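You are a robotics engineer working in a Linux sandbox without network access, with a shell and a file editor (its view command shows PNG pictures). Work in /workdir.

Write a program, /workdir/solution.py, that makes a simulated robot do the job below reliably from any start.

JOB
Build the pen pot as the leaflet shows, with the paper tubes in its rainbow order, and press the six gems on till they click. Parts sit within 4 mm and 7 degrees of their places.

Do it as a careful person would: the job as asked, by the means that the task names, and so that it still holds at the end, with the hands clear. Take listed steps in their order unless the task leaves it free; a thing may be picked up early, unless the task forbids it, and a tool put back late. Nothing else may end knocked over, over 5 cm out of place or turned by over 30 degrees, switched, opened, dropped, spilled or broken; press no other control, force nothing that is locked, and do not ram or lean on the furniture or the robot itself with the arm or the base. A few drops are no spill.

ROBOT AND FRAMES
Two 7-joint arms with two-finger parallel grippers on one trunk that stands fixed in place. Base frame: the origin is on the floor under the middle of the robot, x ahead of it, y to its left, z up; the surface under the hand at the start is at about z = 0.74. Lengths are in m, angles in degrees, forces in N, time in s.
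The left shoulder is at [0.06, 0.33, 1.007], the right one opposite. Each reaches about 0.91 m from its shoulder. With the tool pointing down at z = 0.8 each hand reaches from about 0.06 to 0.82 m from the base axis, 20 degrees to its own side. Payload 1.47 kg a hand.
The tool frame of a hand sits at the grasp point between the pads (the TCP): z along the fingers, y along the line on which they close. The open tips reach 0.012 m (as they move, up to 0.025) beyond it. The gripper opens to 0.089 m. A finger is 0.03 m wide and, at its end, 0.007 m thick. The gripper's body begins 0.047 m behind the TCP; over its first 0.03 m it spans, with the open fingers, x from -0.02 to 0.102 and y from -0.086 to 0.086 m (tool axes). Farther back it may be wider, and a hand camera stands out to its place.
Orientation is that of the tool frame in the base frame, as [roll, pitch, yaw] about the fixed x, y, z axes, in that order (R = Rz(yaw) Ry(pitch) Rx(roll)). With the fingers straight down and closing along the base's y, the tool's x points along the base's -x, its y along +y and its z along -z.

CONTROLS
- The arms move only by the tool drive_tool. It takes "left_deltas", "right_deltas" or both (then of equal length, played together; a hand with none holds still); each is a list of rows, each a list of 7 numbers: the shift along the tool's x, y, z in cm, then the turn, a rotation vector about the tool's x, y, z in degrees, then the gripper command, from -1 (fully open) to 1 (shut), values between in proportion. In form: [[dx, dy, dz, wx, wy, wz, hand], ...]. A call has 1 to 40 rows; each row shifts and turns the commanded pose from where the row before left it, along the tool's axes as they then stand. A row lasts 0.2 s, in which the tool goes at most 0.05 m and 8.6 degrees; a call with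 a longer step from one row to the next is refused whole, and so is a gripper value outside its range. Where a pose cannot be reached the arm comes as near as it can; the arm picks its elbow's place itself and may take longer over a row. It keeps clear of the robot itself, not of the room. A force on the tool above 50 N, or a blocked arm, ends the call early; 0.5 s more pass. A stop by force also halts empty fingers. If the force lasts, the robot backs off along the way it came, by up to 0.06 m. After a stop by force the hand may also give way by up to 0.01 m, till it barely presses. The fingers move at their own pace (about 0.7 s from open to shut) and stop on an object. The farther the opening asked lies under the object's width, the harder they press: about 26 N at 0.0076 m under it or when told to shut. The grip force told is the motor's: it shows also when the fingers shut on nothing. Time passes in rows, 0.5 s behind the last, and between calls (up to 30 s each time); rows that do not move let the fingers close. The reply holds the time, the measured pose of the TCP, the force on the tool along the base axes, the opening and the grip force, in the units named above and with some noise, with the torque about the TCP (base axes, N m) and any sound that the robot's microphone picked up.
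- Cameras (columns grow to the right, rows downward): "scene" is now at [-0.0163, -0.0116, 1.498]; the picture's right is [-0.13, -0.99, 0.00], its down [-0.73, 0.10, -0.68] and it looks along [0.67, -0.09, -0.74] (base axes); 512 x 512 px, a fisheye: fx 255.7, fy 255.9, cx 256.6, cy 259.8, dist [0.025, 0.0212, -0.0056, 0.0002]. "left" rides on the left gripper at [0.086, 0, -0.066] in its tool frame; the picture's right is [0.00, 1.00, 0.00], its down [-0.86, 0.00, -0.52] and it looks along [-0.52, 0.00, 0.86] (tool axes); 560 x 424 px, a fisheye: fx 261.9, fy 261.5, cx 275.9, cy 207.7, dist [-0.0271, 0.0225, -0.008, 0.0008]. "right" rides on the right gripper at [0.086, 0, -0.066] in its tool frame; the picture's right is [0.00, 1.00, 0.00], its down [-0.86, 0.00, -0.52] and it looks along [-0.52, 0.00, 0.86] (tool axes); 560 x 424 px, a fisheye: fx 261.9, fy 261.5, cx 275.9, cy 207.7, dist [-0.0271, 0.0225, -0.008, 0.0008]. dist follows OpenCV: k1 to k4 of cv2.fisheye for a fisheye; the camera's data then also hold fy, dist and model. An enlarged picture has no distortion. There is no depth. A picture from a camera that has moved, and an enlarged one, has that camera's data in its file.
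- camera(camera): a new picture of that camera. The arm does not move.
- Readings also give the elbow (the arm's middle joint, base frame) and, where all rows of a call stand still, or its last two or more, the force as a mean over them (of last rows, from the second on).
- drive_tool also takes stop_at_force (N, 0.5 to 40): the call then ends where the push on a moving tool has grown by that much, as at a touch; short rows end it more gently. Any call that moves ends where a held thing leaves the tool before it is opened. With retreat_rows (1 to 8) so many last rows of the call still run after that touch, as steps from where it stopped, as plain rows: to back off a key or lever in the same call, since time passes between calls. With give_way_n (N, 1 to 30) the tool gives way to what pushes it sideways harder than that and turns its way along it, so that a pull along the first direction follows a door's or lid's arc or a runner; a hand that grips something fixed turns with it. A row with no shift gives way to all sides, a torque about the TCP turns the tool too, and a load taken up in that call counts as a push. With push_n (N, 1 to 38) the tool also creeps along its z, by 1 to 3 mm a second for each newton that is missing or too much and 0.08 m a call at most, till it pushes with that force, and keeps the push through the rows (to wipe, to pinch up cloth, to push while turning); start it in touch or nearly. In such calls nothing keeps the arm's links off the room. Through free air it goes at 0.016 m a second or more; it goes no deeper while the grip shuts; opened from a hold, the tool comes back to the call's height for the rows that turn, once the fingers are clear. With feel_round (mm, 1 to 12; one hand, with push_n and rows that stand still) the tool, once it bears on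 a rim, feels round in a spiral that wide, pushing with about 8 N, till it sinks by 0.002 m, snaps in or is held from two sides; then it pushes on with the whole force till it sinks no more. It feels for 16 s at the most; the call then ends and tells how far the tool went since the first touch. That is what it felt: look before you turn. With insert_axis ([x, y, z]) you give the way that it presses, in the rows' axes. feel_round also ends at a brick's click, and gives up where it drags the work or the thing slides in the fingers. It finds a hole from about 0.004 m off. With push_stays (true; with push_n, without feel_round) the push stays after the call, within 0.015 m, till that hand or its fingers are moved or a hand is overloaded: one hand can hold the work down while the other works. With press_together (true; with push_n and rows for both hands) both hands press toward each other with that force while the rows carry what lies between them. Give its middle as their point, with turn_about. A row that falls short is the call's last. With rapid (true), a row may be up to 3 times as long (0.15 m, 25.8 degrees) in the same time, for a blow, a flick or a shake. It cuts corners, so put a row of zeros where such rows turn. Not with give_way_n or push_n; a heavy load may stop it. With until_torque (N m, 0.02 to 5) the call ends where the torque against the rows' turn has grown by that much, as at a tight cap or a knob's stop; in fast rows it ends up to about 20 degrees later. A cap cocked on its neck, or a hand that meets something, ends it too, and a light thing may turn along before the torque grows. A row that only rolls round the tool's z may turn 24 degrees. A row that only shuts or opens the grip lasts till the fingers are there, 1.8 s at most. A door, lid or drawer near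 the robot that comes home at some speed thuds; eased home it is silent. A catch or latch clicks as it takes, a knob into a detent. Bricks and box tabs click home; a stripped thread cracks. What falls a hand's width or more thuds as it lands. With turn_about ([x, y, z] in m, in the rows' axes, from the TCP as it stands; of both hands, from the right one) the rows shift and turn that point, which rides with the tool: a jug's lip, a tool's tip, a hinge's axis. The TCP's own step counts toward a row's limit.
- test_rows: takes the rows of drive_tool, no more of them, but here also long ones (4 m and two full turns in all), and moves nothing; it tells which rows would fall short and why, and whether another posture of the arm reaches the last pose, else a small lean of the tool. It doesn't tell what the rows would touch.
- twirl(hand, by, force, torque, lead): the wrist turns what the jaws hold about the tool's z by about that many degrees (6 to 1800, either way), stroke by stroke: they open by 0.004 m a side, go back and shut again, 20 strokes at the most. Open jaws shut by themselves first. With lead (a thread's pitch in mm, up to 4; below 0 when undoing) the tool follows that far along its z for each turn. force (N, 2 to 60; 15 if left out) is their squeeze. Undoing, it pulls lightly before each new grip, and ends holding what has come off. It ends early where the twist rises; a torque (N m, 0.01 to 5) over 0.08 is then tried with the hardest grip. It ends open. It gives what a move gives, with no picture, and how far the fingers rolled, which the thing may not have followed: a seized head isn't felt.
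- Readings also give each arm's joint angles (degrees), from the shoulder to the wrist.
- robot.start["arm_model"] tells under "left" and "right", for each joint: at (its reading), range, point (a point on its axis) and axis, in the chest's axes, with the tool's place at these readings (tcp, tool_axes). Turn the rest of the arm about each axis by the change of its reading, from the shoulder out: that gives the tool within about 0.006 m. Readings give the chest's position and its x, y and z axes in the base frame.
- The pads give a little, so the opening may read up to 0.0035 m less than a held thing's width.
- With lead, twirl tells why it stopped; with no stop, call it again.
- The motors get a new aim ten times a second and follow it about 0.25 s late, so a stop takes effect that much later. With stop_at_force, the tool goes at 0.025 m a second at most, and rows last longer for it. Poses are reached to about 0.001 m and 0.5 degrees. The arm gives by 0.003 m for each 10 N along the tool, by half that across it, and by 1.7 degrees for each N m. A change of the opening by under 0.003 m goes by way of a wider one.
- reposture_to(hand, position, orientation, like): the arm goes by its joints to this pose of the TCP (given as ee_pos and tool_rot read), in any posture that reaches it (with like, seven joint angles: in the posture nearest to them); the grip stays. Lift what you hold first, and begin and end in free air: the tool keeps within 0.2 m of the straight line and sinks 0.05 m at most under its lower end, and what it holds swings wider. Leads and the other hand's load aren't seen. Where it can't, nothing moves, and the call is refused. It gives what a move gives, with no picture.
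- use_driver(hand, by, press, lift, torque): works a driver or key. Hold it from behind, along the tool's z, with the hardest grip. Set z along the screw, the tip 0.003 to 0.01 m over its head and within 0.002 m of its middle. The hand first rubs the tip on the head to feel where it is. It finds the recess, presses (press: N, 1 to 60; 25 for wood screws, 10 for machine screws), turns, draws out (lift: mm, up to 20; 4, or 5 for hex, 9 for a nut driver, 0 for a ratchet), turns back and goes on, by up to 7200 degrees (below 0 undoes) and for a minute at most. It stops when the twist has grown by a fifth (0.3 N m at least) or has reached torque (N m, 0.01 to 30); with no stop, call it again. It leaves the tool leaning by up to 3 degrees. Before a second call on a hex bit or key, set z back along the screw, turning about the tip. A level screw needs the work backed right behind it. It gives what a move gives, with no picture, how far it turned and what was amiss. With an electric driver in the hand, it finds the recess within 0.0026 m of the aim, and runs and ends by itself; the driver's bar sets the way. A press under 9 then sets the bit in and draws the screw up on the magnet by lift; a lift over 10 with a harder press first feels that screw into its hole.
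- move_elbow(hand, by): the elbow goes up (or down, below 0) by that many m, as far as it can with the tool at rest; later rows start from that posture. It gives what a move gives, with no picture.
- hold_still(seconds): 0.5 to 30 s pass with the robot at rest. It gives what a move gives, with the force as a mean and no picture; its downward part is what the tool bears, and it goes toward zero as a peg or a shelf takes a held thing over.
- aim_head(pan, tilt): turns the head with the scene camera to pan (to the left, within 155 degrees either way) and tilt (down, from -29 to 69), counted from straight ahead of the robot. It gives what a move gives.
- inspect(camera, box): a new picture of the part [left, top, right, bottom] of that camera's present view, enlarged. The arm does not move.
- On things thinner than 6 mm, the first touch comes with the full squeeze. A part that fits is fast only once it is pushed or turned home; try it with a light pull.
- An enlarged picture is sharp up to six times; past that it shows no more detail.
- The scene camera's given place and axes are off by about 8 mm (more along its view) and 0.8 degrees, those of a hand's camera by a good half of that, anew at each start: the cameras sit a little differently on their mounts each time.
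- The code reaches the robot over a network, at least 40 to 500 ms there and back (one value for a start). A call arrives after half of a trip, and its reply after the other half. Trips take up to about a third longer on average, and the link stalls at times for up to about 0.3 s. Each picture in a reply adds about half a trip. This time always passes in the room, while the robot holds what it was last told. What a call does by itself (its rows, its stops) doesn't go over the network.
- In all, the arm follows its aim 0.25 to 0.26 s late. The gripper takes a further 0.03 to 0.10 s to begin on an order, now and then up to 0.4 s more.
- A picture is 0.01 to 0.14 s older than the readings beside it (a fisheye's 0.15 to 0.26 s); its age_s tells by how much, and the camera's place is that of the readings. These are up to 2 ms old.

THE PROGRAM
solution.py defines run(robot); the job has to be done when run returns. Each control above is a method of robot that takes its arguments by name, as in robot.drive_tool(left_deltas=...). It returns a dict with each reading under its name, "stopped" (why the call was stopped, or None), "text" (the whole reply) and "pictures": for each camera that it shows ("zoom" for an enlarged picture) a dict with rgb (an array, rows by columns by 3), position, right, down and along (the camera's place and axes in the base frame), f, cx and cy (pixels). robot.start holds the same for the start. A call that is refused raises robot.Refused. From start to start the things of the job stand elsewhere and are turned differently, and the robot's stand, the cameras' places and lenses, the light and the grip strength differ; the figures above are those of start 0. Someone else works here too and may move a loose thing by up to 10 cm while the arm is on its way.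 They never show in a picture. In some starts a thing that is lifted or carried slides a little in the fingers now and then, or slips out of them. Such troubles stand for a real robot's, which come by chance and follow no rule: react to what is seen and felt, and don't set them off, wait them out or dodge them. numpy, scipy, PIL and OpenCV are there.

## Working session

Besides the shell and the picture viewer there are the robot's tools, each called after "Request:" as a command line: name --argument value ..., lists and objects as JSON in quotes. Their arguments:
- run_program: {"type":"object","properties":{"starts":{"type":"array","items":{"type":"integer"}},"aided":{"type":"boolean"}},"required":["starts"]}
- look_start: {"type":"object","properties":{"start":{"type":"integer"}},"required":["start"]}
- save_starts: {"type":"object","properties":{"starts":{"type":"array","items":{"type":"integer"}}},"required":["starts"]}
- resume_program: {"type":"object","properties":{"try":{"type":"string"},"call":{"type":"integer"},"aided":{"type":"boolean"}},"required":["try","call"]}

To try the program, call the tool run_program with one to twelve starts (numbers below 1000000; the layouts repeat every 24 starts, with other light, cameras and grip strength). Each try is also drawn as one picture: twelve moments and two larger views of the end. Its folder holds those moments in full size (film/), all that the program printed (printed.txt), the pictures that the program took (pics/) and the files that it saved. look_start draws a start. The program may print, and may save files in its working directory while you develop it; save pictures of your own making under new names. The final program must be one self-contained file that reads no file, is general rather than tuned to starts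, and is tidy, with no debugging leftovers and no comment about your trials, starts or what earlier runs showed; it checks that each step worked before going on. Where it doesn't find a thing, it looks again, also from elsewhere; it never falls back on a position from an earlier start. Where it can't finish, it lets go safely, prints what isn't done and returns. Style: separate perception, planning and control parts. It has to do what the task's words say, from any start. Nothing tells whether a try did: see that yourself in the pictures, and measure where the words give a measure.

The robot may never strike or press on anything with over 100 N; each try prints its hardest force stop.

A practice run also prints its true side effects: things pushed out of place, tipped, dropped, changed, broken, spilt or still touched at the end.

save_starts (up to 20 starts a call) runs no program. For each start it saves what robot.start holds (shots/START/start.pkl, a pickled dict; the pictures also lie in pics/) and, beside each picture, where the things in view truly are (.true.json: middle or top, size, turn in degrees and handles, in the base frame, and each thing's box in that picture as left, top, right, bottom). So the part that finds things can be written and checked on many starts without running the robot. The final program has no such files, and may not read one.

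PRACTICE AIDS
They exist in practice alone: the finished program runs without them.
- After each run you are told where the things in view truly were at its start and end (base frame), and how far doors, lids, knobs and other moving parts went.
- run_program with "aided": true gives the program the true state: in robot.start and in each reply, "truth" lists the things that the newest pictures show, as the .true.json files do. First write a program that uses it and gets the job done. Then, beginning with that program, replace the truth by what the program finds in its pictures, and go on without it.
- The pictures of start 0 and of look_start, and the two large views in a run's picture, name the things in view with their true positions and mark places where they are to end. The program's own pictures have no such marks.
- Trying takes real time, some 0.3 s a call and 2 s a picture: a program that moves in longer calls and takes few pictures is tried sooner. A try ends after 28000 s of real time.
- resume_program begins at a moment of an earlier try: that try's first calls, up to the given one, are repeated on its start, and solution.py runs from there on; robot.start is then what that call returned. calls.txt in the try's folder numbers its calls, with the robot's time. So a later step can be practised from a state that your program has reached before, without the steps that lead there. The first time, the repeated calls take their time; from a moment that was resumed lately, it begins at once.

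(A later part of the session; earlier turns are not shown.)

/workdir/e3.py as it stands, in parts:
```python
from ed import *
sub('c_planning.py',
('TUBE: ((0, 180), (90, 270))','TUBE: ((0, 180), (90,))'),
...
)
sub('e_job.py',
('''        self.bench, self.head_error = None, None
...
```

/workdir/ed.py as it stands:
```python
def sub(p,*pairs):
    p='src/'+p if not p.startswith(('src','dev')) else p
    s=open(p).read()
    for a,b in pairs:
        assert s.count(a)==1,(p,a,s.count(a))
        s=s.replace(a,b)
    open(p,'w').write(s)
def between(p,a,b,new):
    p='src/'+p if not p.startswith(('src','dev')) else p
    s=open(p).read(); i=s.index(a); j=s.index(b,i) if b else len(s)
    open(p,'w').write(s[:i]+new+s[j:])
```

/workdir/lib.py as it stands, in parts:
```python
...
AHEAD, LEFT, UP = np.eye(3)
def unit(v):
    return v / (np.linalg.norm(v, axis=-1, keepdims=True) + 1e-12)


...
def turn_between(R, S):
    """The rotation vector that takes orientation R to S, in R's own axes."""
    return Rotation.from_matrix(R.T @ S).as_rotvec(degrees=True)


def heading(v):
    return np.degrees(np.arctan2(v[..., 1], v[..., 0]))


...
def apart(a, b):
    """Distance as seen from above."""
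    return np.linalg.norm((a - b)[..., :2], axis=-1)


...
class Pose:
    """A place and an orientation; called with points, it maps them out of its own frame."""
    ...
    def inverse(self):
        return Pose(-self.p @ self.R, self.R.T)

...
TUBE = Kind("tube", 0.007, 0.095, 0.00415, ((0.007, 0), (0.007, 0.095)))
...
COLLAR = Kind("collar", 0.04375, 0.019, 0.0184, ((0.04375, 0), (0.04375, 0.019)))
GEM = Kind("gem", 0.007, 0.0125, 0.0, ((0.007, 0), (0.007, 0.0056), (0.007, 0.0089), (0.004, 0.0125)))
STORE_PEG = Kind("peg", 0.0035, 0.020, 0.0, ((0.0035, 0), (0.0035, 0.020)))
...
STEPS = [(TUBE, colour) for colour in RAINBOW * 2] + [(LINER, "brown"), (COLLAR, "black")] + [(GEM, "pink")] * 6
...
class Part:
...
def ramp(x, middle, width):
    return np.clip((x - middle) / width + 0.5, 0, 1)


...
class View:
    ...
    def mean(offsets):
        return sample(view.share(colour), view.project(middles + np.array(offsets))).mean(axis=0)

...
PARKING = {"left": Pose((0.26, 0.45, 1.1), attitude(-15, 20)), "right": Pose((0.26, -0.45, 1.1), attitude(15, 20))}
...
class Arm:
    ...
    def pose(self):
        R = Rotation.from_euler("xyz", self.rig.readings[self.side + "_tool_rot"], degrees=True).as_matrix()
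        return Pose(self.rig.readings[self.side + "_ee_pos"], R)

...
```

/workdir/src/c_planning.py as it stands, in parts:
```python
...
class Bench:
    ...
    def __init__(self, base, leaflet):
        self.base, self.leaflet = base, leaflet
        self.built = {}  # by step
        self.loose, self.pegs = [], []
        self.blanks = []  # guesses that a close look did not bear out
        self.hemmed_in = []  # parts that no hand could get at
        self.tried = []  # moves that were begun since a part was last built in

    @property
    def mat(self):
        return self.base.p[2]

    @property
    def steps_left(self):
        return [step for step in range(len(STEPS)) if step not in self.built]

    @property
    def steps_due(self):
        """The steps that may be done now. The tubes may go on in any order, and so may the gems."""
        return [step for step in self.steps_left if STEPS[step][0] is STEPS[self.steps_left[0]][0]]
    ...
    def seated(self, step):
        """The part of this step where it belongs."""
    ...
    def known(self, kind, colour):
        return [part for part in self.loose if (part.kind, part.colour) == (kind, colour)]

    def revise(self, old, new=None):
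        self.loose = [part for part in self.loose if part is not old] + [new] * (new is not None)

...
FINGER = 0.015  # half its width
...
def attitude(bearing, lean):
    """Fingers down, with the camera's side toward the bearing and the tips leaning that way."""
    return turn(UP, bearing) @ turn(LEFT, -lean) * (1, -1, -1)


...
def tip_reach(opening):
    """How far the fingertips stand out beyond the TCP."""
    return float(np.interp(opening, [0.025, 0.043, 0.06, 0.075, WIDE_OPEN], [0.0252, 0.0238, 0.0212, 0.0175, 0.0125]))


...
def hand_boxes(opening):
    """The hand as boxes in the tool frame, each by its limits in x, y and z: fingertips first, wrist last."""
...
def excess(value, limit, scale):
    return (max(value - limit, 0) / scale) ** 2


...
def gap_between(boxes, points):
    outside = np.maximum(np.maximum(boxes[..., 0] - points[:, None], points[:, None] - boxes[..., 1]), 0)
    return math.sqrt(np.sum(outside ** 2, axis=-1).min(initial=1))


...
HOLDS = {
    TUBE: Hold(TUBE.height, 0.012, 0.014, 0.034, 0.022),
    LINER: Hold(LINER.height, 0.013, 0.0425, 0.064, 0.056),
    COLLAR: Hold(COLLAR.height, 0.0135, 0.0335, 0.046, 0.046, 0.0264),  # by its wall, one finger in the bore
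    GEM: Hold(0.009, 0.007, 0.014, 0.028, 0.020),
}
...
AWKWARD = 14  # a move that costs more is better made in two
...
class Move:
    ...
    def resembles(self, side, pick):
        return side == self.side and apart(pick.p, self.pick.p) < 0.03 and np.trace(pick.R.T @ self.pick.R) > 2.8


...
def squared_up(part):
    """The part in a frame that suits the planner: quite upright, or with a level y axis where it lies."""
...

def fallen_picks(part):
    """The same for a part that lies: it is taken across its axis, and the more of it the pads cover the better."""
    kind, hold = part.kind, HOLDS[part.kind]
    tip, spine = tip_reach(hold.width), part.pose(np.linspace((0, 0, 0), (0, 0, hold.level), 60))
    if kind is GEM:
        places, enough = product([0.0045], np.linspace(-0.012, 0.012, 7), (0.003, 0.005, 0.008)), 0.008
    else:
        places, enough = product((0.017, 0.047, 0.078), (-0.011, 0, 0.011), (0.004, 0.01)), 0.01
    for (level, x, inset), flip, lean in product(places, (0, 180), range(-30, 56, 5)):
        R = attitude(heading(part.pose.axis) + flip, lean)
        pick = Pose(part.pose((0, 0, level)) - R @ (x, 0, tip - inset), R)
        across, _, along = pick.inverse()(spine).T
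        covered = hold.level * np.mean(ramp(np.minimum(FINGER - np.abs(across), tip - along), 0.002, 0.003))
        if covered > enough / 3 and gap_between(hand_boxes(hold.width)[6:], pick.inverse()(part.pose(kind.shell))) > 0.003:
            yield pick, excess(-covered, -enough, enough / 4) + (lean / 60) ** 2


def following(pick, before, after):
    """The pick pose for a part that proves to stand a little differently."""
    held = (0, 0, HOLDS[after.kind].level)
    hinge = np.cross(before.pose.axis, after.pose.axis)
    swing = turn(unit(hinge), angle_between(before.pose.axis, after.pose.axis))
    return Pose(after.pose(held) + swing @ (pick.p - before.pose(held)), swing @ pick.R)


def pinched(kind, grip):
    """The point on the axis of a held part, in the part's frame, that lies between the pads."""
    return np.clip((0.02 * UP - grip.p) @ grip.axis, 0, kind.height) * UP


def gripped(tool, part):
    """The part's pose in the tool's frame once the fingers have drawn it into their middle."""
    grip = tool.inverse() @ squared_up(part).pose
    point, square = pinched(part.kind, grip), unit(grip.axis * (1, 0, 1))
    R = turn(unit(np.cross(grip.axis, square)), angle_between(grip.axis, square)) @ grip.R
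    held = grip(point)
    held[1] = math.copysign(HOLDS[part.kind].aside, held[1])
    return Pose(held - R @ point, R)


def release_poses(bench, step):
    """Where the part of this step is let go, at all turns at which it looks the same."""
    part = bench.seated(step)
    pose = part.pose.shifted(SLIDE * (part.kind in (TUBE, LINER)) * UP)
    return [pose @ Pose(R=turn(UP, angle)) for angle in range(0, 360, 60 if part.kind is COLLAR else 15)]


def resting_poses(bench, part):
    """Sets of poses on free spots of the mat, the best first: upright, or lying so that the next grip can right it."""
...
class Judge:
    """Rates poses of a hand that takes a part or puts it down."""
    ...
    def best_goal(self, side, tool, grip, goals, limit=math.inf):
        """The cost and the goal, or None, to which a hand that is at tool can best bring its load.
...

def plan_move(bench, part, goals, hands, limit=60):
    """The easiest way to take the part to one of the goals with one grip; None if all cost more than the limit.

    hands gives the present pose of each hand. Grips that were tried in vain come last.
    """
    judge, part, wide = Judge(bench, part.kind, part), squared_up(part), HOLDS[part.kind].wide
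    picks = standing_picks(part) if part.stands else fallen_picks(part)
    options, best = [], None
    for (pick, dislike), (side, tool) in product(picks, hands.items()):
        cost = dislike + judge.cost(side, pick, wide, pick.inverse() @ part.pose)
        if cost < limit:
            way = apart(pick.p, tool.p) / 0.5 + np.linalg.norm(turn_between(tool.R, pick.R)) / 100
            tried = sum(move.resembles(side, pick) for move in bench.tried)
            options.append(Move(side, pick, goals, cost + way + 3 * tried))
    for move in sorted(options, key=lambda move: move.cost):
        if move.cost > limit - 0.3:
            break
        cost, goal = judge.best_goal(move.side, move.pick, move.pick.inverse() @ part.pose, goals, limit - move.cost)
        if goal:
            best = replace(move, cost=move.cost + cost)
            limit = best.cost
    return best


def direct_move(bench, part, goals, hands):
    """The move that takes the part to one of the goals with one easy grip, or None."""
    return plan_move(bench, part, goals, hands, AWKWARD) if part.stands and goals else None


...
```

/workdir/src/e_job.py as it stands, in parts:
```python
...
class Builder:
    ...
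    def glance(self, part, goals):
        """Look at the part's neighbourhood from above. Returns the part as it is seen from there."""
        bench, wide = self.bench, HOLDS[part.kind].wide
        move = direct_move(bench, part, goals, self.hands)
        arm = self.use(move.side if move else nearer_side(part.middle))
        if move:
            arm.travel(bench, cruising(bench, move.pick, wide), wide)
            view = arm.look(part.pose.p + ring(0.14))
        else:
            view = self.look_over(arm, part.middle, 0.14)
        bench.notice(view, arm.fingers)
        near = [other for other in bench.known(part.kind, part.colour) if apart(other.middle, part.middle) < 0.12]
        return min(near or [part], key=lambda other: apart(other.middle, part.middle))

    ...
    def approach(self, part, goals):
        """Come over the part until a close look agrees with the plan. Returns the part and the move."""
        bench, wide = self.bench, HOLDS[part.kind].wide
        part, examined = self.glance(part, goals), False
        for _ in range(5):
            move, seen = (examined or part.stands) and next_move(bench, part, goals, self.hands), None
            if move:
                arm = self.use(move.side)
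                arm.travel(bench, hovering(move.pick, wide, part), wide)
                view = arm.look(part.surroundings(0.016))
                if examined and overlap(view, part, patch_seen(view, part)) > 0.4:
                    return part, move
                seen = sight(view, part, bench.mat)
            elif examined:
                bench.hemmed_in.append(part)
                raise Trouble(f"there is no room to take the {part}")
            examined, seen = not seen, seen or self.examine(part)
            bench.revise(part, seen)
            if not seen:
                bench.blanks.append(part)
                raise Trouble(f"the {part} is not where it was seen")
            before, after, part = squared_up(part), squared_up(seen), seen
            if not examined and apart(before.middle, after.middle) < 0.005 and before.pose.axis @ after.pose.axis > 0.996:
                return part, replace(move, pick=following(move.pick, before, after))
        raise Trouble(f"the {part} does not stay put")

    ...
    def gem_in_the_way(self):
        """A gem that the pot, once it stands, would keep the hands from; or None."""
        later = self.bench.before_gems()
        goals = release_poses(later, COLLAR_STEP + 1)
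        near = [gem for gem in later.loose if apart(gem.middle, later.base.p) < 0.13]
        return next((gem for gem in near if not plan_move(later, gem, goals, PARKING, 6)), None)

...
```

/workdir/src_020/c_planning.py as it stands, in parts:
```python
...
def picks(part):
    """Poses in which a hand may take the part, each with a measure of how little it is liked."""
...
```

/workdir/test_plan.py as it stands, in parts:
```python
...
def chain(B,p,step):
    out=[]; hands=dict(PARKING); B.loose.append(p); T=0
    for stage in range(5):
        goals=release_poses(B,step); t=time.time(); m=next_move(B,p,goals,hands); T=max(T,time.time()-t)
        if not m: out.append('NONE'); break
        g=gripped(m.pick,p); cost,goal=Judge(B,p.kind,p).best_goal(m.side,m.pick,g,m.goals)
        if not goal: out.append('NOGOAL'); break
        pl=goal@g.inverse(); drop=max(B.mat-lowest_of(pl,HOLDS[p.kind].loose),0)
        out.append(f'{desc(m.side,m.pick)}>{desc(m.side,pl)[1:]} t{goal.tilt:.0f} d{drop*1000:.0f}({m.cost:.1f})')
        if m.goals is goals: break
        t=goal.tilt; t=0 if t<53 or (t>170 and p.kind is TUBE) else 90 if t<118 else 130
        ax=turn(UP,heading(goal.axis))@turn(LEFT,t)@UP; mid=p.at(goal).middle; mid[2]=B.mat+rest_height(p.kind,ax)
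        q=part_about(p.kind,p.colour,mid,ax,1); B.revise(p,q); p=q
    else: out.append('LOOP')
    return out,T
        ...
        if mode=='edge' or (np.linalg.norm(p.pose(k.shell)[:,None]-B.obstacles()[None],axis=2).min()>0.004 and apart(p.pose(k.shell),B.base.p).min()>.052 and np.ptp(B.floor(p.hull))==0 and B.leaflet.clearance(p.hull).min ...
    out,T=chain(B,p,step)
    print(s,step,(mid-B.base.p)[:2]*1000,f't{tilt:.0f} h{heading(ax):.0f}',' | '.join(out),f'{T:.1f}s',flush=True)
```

```bash
cd /workdir && cat > e4.py <<'E'
from ed import *
between('c_planning.py','def fallen_picks','def following','''def fallen_picks(part):
    """The same for a part that lies. It is best taken squarely across its axis, with much of it between the pads."""
    kind, hold = part.kind, HOLDS[part.kind]
    tip, spine = tip_reach(hold.width), part.pose(np.linspace((0, 0, 0), (0, 0, hold.level), 60))
    shell, palm = part.pose(kind.shell), hand_boxes(hold.width)[6:]
    if kind is GEM:
        places, enough = product([0.0045], np.linspace(-0.012, 0.012, 5), (0.003, 0.005, 0.008)), 0.008
    else:
        places, enough = product(np.linspace(0.007, 0.088, 5), (-0.011, 0, 0.011), (0.004, 0.01)), 0.01
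    square = [attitude(heading(part.pose.axis) + bearing, lean)
              for bearing, lean in product(range(0, 360, 20), range(-30, 56, 5))]
    for (level, x, inset), R in product(places, [R for R in square if abs(R[:, 1] @ part.pose.axis) < 0.5]):
        pick = Pose(part.pose((0, 0, level)) - R @ (x, 0, tip - inset), R)
        across, _, along = pick.inverse()(spine).T
        covered = hold.level * np.mean(ramp(np.minimum(FINGER - np.abs(across), tip - along), 0.002, 0.003))
        if covered > enough / 3 and gap_between(palm, pick.inverse()(shell)) > 0.003:
            yield pick, excess(-covered, -enough, enough / 4) + R[2, 0] ** 2 + (R[:, 1] @ part.pose.axis / 0.14) ** 2


''')
between('c_planning.py','def gripped','def release_poses','''def gripped(tool, part):
    """The part's pose in the tool's frame once the fingers have drawn it into their middle and squared it."""
    grip = tool.inverse() @ squared_up(part).pose
    point, axis = pinched(part.kind, grip), unit(grip.axis * (1, 0, 1))
    side = unit(np.cross(axis, grip.R[:, 0])) if part.kind is COLLAR else math.copysign(1, grip.R[1, 1]) * LEFT
    R = np.column_stack([np.cross(side, axis), side, axis])
    held = grip(point)
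    held[1] = math.copysign(HOLDS[part.kind].aside, held[1])
    return Pose(held - R @ point, R)


''')
between('c_planning.py','def plan_move',None,'''class Planner:
    """Finds moves for one part, from the present poses of the hands. Grips that were tried in vain come last."""

    def __init__(self, bench, part, hands):
        self.bench, self.part, self.judge, self.picks = bench, part, Judge(bench, part.kind, part), []
        part, wide = squared_up(part), HOLDS[part.kind].wide
        for (pick, dislike), (side, tool) in product((standing_picks if part.stands else fallen_picks)(part), hands.items()):
            cost = dislike + self.judge.cost(side, pick, wide, pick.inverse() @ part.pose)
            if cost < math.inf:
                way = apart(pick.p, tool.p) / 0.5 + np.linalg.norm(turn_between(tool.R, pick.R)) / 100
                tried = sum(move.resembles(side, pick) for move in bench.tried)
                self.picks.append(Move(side, pick, [], cost + way + 3 * tried))
        self.picks.sort(key=lambda move: move.cost)

    def move_to(self, goals, limit=AWKWARD):
        """The easiest way to take the part to one of the goals with one grip; None if all cost more than the limit."""
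        best = None
        for move in self.picks:
            if move.cost > limit - 0.3:
                break
            cost, goal = self.judge.best_goal(move.side, move.pick, gripped(move.pick, self.part), goals, limit - move.cost)
            if goal:
                best = replace(move, goals=goals, cost=move.cost + cost)
                limit = best.cost
        return best

    def next_move(self, goals):
        """A move to one of the goals or, where one grip won't do, to a pose on the way there; None without room."""
        move = self.part.stands and self.move_to(goals)
        if move or not self.picks:
            return move or None
        stages = list(resting_poses(self.bench, self.part))
        ways = (self.move_to(poses, self.picks[0].cost + more) for more in (10, 40) for poses in stages)
        return next(filter(None, ways), None)
''')
sub('e_job.py',
('''        move = direct_move(bench, part, goals, self.hands)
        arm = self.use''','''        move = part.stands and self.planner(part).move_to(goals)
        arm = self.use'''),
('''                move = direct_move(bench, part, goals, self.hands)
''','''                move = part.stands and self.planner(part).move_to(goals)
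'''),
('next_move(bench, part, goals, self.hands)','self.planner(part).next_move(goals)'),
('plan_move(later, gem, goals, PARKING, 6)','Planner(later, gem, PARKING).move_to(goals, 6)'),
('''    @property
    def hands(self):
        return {side: arm.aim for side, arm in self.arms.items()}
''','''    def planner(self, part):
        return Planner(self.bench, part, {side: arm.aim for side, arm in self.arms.items()})
'''))
s=open('test_plan.py').read()
s=s.replace("m=next_move(B,p,goals,hands);","m=Planner(B,p,hands).next_move(goals);")
s=s.replace("""    out,T=chain(B,p,step)
""","""    out,T=chain(B,p,step)
    if out==['NONE'] and k is TUBE:
        B.revise(p)
        for st in range(12):
            if st!=step and st not in B.built:
                o=B.known(*STEPS[st])[0]; B.revise(o); B.pegs.append(Part(STORE_PEG,'',o.pose)); B.built[st]=B.seated(st)
        out,T=chain(B,p,step); out=['later']+out
""")
open('test_plan.py','w').write(s)
E
python e4.py && ./build.sh; (python test_plan.py gem 24 > o1.txt 2>&1 &  python test_plan.py tube 24 > o2.txt 2>&1; wait); cat o1.txt o2.txt | cut -c1-170
```

```text
0 19 [ 71.8 346.7] t90 h6 l13/15>-2/15 t90 d0(1.8) | r-63/0>-69/60 t30 d0(4.7) | r-8/-0>-79/-0 t0 d0(4.9) 3.3s
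1 14 [116.3 265.3] t130 h-164 l25/20>59/-10 t100 d0(2.3) | l-119/0>-76/60 t30 d0(6.4) | r-1/18>7/18 t0 d0(2.3) 3.3s
2 18 [-160.9  305.1] t130 h-97 l-86/-25>-17/5 t100 d0(2.7) | l-17/0>-70/60 t30 d0(4.8) | r-20/6>2/6 t0 d0(1.5) 5.1s
3 14 [ -0.4 -97.7] t90 h-127 l64/50>13/-10 t30 d2(18.9) | l-46/12>-4/12 t0 d0(2.1) 1.7s
4 18 [ 12.4 158.3] t180 h-113 l-117/0>-77/50 t130 d0(5.7) | r39/15>61/-15 t100 d0(2.9) | l-52/0>-73/60 t30 d0(5.2) | l3/6>43/6 t0 d0(2.6) 7.1s
5 18 [-111.8  -11.9] t130 h-171 l59/30>64/-2 t100 d0(6.7) | l66/55>28/-5 t30 d0(6.2) | l-1/6>54/6 t0 d0(1.8) 3.7s
6 18 [ -16.4 -149.6] t180 h129 r25/5>80/55 t130 d0(3.7) | l-32/10>-73/-20 t100 d0(3.1) | l-74/55>-21/-5 t30 d0(5.5) | r22/6>-8/6 t0 d0(1.9) 9.0s
7 18 [-142.1  103.5] t130 h-40 l-0/0>-76/30 t100 d0(3.4) | l-73/-5>-76/55 t30 d0(5.2) | r-16/6>-2/6 t0 d0(1.8) 6.4s
8 16 [-137.6  316.2] t180 h-77 l-2/0>81/50 t130 d0(3.5) | l79/-30>64/-0 t100 d0(3.0) | l62/-5>95/55 t30 d0(5.3) | l-12/-0>-62/-0 t0 d0(2.0) 5.8s
9 14 [  65.7 -226.3] t130 h162 r-50/20>-65/-12 t100 d1(13.6) | r112/-5>70/55 t30 d0(6.3) | l-31/12>-4/12 t0 d0(2.3) 2.5s
10 14 [-152.2  371.4] t180 h-118 l-26/0>-82/50 t130 d0(4.2) | l-80/-30>-36/-0 t100 d0(3.0) | l-35/-5>-71/55 t30 d0(4.4) | r-28/6>8/6 t0 d0(1.6) 7.9s
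11 15 [113.4 -50.1] t90 h-134 r23/15>-1/0 t75 d0(1.9) | l-104/0>-72/60 t30 d0(6.0) | r-27/6>1/6 t0 d0(1.6) 3.6s
0 16 [-73.7 197. ] t130 h-77 l-54/-10>-32/20 t100 d0(2.8) | r-93/0>-69/60 t30 d0(5.4) | r67/18>40/18 t0 d0(2.6) 5.3s
1 17 [ 41.1 359. ] t180 h41 l4/0>71/50 t130 d0(2.5) | l70/-25>-2/5 t100 d0(3.0) | l-2/0>-70/60 t30 d0(4.8) | r-20/6>-58/6 t0 d0(2.0) 8.8s
2 18 [ 99.8 270.8] t180 h-10 l-0/10>76/60 t130 d0(3.5) | l75/-25>61/5 t100 d0(2.9) | l59/0>76/60 t30 d0(4.7) | l15/6>64/6 t0 d0(2.2) 5.7s
3 15 [-127.9   32.7] t180 h-28 l-40/5>-71/55 t130 d0(2.9) | l-70/-25>-27/5 t100 d0(2.7) | l-27/0>-67/60 t30 d0(4.6) | l55/18>24/18 t0 d0(2.9) 15.8s
4 18 [42.2 96.1] t180 h15 l-67/45>-41/-5 t130 d0(4.4) | l-42/15>-61/-15 t100 d0(2.8) | l118/0>70/60 t30 d0(6.4) | l-6/6>43/6 t0 d0(2.4) 5.2s
5 17 [-37.8 360.4] t90 h-87 l-93/0>-73/60 t30 d0(5.2) | l-11/6>-8/6 t0 d0(1.5) 2.6s
6 14 [-99.3 -58.5] t180 h24 l-17/5>-81/55 t130 d0(2.9) | l-79/-25>-17/5 t100 d0(2.6) | l-16/0>-77/60 t30 d0(4.8) | r-16/6>-3/6 t0 d0(1.7) 11.7s
7 19 [  99.2 -230.3] t130 h87 r83/-20>89/10 t100 d0(4.3) | r86/0>75/60 t30 d0(5.2) | r-47/-0>-90/-0 t0 d0(5.2) 4.8s
8 15 [-22.8 260.2] t90 h-149 l34/0>64/-0 t90 d0(1.7) | l-115/0>-74/60 t30 d0(6.1) | l48/-0>60/-0 t0 d0(2.2) 4.1s
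9 14 [  3.7 385.6] t130 h-65 l-74/-10>-22/20 t100 d0(3.2) | r-81/-5>-68/55 t30 d0(5.4) | l23/18>-4/18 t0 d0(1.9) 3.8s
10 16 [  84.6 -297.8] t130 h-146 r62/5>64/-27 t100 d0(10.5) | r-114/0>-72/60 t30 d0(6.1) | r20/-0>65/-0 t0 d0(2.0) 3.7s
11 18 [-73.4 277. ] t180 h-64 l-16/0>-81/50 t130 d0(2.5) | l-79/-25>-17/5 t100 d0(2.6) | l-17/0>-72/60 t30 d0(4.6) | r-27/6>-4/6 t0 d0(1.6) 7.6s
0 6 [ -26.4 -123.7] t90 h15 r6/5>44/5 t90 d0(1.4) | r43/-30>74/60 t0 d0(5.5) | r-4/12>-7/12 t0 d0(1.0) 6.4s
1 11 [-26.2  69.7] t90 h-164 l48/35>83/-55 t0 d0(15.6) | l10/12>6/12 t0 d0(1.6) 2.7s
2 6 [ -26.1 -133. ] t90 h-97 r-108/-25>-81/65 t0 d0(7.9) | r12/12>-13/12 t0 d0(0.8) 3.2s
3 5 [  31.9 -229.1] t90 h10 r-2/0>32/-0 t90 d0(8.0) | r32/-20>70/70 t0 d0(6.1) | r53/24>-2/24 t0 d0(3.0) 8.1s
4 9 [104.7 155.4] t90 h82 l-65/50>-84/-40 t0 d0(14.6) | l3/12>-1/12 t0 d0(1.2) 0.9s
5 3 [  10.4 -117.6] t90 h-44 r92/-5>64/85 t180 d0(24.3) | r48/24>1/24 t0 d0(3.0) 1.9s
6 10 [ -1.2 168.6] t90 h-18 l-6/-20>73/70 t0 d0(7.9) | l-4/6>0/6 t0 d0(0.8) 3.3s
7 2 [ -3.1 180.1] t90 h41 l42/0>-31/-0 t90 d0(11.6) | l-30/-25>-72/65 t0 d0(7.3) | r-17/6>-12/6 t0 d0(1.0) 7.4s
8 1 [25.2 74.1] t90 h-7 l14/0>-3/-0 t90 d0(1.3) | r-79/-15>64/75 t0 d0(8.1) | r-14/6>-5/6 t0 d0(1.0) 9.7s
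9 4 [  32.1 -167.8] t90 h96 r99/0>24/-0 t90 d0(18.0) | l93/30>71/-60 t180 d0(6.3) | l-17/12>7/12 t0 d0(1.7) 6.4s
10 9 [ 40.3 204.7] t90 h-139 l65/-20>-73/70 t180 d0(9.5) | l5/-0>14/-0 t0 d0(1.2) 2.3s
11 1 [60.3 85. ] t90 h45 l68/-20>-67/70 t0 d0(8.2) | l-4/6>3/6 t0 d0(0.9) 2.6s
0 0 [35.7 84.5] t90 h124 later | l-30/25>-95/-65 t0 d0(8.3) | r-23/18>-2/18 t0 d0(1.6) 1.5s
1 3 [  48.3 -138.8] t90 h-103 r63/-5>63/85 t180 d0(12.4) | r1/12>-9/12 t0 d0(0.9) 1.7s
2 8 [  -4.7 -157.9] t90 h-7 l38/30>-73/-60 t180 d0(7.9) | l-0/12>4/12 t0 d0(0.9) 2.2s
3 6 [  19.2 -145.5] t90 h115 r97/-30>70/60 t0 d0(12.0) | l23/18>7/18 t0 d0(1.7) 1.9s
4 11 [-23.8 260.9] t90 h-14 l-7/5>-49/5 t90 d0(1.5) | l-46/-20>-63/70 t0 d0(6.3) | r-21/12>4/12 t0 d0(1.5) 6.4s
5 8 [  22.8 -254.7] t90 h179 r-11/10>-7/10 t90 d0(1.3) | r-7/-20>64/70 t180 d0(7.2) | r33/18>-3/18 t0 d0(1.9) 3.6s
6 0 [-50.7  85. ] t90 h-2 l22/0>-1/-0 t90 d0(1.2) | l-0/-15>-63/75 t0 d0(6.6) | l15/6>0/6 t0 d0(1.0) 5.8s
7 11 [ 89.7 193.2] t90 h-73 l-53/-20>-95/70 t0 d0(7.7) | r-27/12>-13/12 t0 d0(1.2) 2.5s
8 6 [ -56.8 -131.5] t90 h-56 r90/-25>76/65 t180 d0(7.0) | r-2/6>-10/6 t0 d0(0.8) 5.9s
9 6 [ -44.8 -157.4] t90 h141 r-63/30>-94/-60 t0 d0(6.1) | l14/12>7/12 t0 d0(1.2) 3.5s
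10 3 [ 46.6 -73.8] t90 h44 r50/0>21/-0 t90 d0(11.8) | r19/-15>82/75 t0 d0(6.4) | r19/6>-9/6 t0 d0(0.8) 5.8s
11 7 [-128.2  -61.2] t90 h-168 r-42/-30>-72/60 t180 d0(11.0) | r6/6>-4/6 t0 d0(0.8) 10.2s
```

```bash
cd /workdir && ls && wc -l src/* && cat build.sh && cat dev.py
```

```text
build.sh
cal1.py
cal_0.npy
cal_2.npy
dev.py
devlib.py
e1.py
e2.py
e3.py
e4.py
ed.py
gemviews.pkl
geo.py
kin.py
lg.sh
lib.py
mk.sh
mont.py
o1.txt
o2.txt
pics
q.py
runs
shots
showlog.py
solution.py
src
src_020
start0
sv.py
t1.py
t10.py
t11.py
t12.py
t13.py
t14.py
t2.py
t3.py
t4.py
t5.py
t6.py
t7.py
t8.py
t9.py
test_cal.py
test_close.py
test_held.py
test_plan.py
test_survey.py
tl.py
v
x1.py
x2.py
x3.py
x4.py
x5.py
x6.py
x7.py
y1.py
y2.py
y3.py
y4.py
y5.py
y6.py
y7.py
  225 src/a_kit.py
  658 src/b_perception.py
  492 src/c_planning.py
  183 src/d_control.py
  388 src/e_job.py
 1946 total
#!/bin/bash
# build.sh [extra dev files...] -> solution.py ; lib.py is the bare program
cd /workdir; cat src/[a-e]_*.py > lib.py; cat lib.py "$@" > solution.py


# ---- development hooks (not part of the final program) ----
import pickle, time, traceback, sys
np.set_printoptions(precision=1, suppress=True, linewidth=200)
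VIEWS, STATE, JOINTS = [], {}, []
_print, LOG = print, []
def print(*a, file=None):
    line = ' '.join(map(str, a)); LOG.append(line)
    if not line.startswith('['): _print(f"{STATE['b'].rig.readings['clock']:.0f}s step {len(STATE['b'].bench.built) if STATE['b'].bench else '-'}", line.replace('; trying again', '')[:150])
def _t(): return f"[{STATE['b'].rig.readings['clock']:6.1f} #{STATE['n']}]"
def _tell(p):
    if not isinstance(p, Part): return str(p)
    return f"{p} foot{p.pose.p*1000} top{p.top*1000} tilt {p.pose.tilt:.1f} yaw {heading(p.pose.R[:,0]):.1f} sc {p.score:.2f}"
_call = Rig.call
def call(self, control, **a):
    STATE['n'] = STATE.get('n', 0) + 1
    r = _call(self, control, **a)
    extra = [l for l in r['text'].split('\n') if l.startswith('heard')] + ([r['stopped'][:75]] if r['stopped'] else [])
    if extra: print(_t(), '   >>', extra)
    if control == 'drive_tool':
        side = 'left' if 'left_deltas' in a else 'right'; arm = STATE['b'].arms[side]; q = r[side + '_joint angles']
        JOINTS.append((STATE['n'], side, arm.pose.p, arm.pose.R, q, r[side + '_elbow']))
        if q[5] < 15 or abs(q[4]) > 100 or max(abs(q[0]), abs(q[2]), abs(q[6])) > 165: print(_t(), '   !! joints', side, q, f'bend {bend_of(side, arm.pose):.0f} twist {twist_of(side, arm.pose):.0f}')
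    return r
Rig.call = call
def _keep(view, tag, **k):
    VIEWS.append(dict(n=STATE['n'], tag=tag, jpg=cv2.imencode('.png', (view.rgb/1.5).clip(0,255).astype(np.uint8))[1], camera=(view.camera.p, view.camera.R), f=view.focal, c=view.centre,
                      tool=view.tool and (view.tool.p, view.tool.R), **{a: [(p.kind.name, p.colour, p.pose.p, p.pose.R, p.score) for p in v if p] for a, v in k.items()}))
DEPTH = [0]
def _wrap(name, pick):
    f = globals()[name]
    def g(view, *a, **k):
        DEPTH[0] += 1
        try: r = f(view, *a, **k)
        finally: DEPTH[0] -= 1
        if not DEPTH[0]:
            like = a[pick]; _keep(view, name, like=[like], got=[r])
            print(_t(), f'  v{len(VIEWS)-1}', name, _tell(r), '' if r is None else f'd_top{(r.top-like.top)*1000} d_foot{(r.pose.p-like.pose.p)*1000}')
        return r
    globals()[name] = g
for _n, _i in (('sight', 0), ('measure_held', 0), ('measure_at', 0), ('fit_outline', 1)): _wrap(_n, _i)
_notice = Bench.notice
def notice(self, view, screens=()):
    old = list(self.loose); _notice(self, view, screens); _keep(view, 'notice', like=old, got=self.loose)
    new = [p for p in self.loose if not any(q.kind is p.kind and q.colour == p.colour and apart(p.middle, q.middle) < .008 and p.stands == q.stands for q in old)]
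    gone = [p for p in old if not any(q.kind is p.kind and q.colour == p.colour and apart(p.middle, q.middle) < .008 and p.stands == q.stands for q in self.loose)]
    sh = lambda L: ' '.join(f"{p}{p.middle[:2]*1000}{'' if p.stands else 'L'}:{p.score:.2f}" for p in L)
    print(_t(), f'  v{len(VIEWS)-1} notice', len(self.loose), ('NEW ' + sh(new) if new and old else ''), ('GONE ' + sh(gone) if gone else ''))
Bench.notice = notice
_cal = calibrate
def calibrate(shots, mounts, base):
    m, b, e = _cal(shots, mounts, base)
    print(_t(), 'calib', [len(s[2]) for s in shots], 'base', b.p*1000, f'{heading(b.R[:,0]):.2f} misfit {e*1000:.2f}', [((m[h].p-CAMERA_MOUNT.p)*1000, turn_between(CAMERA_MOUNT.R, m[h].R)*10) for h in m])
    for s in shots: _keep(s[1], 'beads')
    return m, b, e
calibrate.__name__ = 'calibrate'
_fetch = Builder.fetch
def fetch(self, part, goals):
    print(_t(), 'STEP', len(self.bench.built), _tell(part))
    arm, g = _fetch(self, part, goals)
    print(_t(), '  took', arm.side, f'twist {twist_of(arm.side, arm.pose):.0f} lean {np.degrees(np.arcsin(arm.pose.R[2,0])):.0f} open {self.rig.readings[arm.side+"_opening"]}', 'direct' if g is goals else 'ASIDE')
    return arm, g
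Builder.fetch = fetch
_bring = Arm.bring
def bring(self, goal, pace=0.03, **o):
    before = (self.held.pose.p-goal.p)*1000
    r = _bring(self, goal, pace, **o)
    if o: print(_t(), '  guarded from', before, 'to', (self.held.pose.p-goal.p)*1000, 'F', self.rig.readings[self.side+'_wrist_force'], f'twist {twist_of(self.side, self.pose):.0f}')
    return r
Arm.bring = bring
_init = Builder.__init__
def init(self, robot):
    STATE['b'] = self; _init(self, robot)
Builder.__init__ = init
_run = run
def run(robot):
    try: _run(robot)
    except Exception: traceback.print_exc(file=sys.stdout)
    finally: pickle.dump(VIEWS, open('views.pkl', 'wb')); pickle.dump(JOINTS, open('joints.pkl', 'wb')); print(_t(), 'end'); open('log.txt', 'w').write('\n'.join(LOG) + '\n')
```

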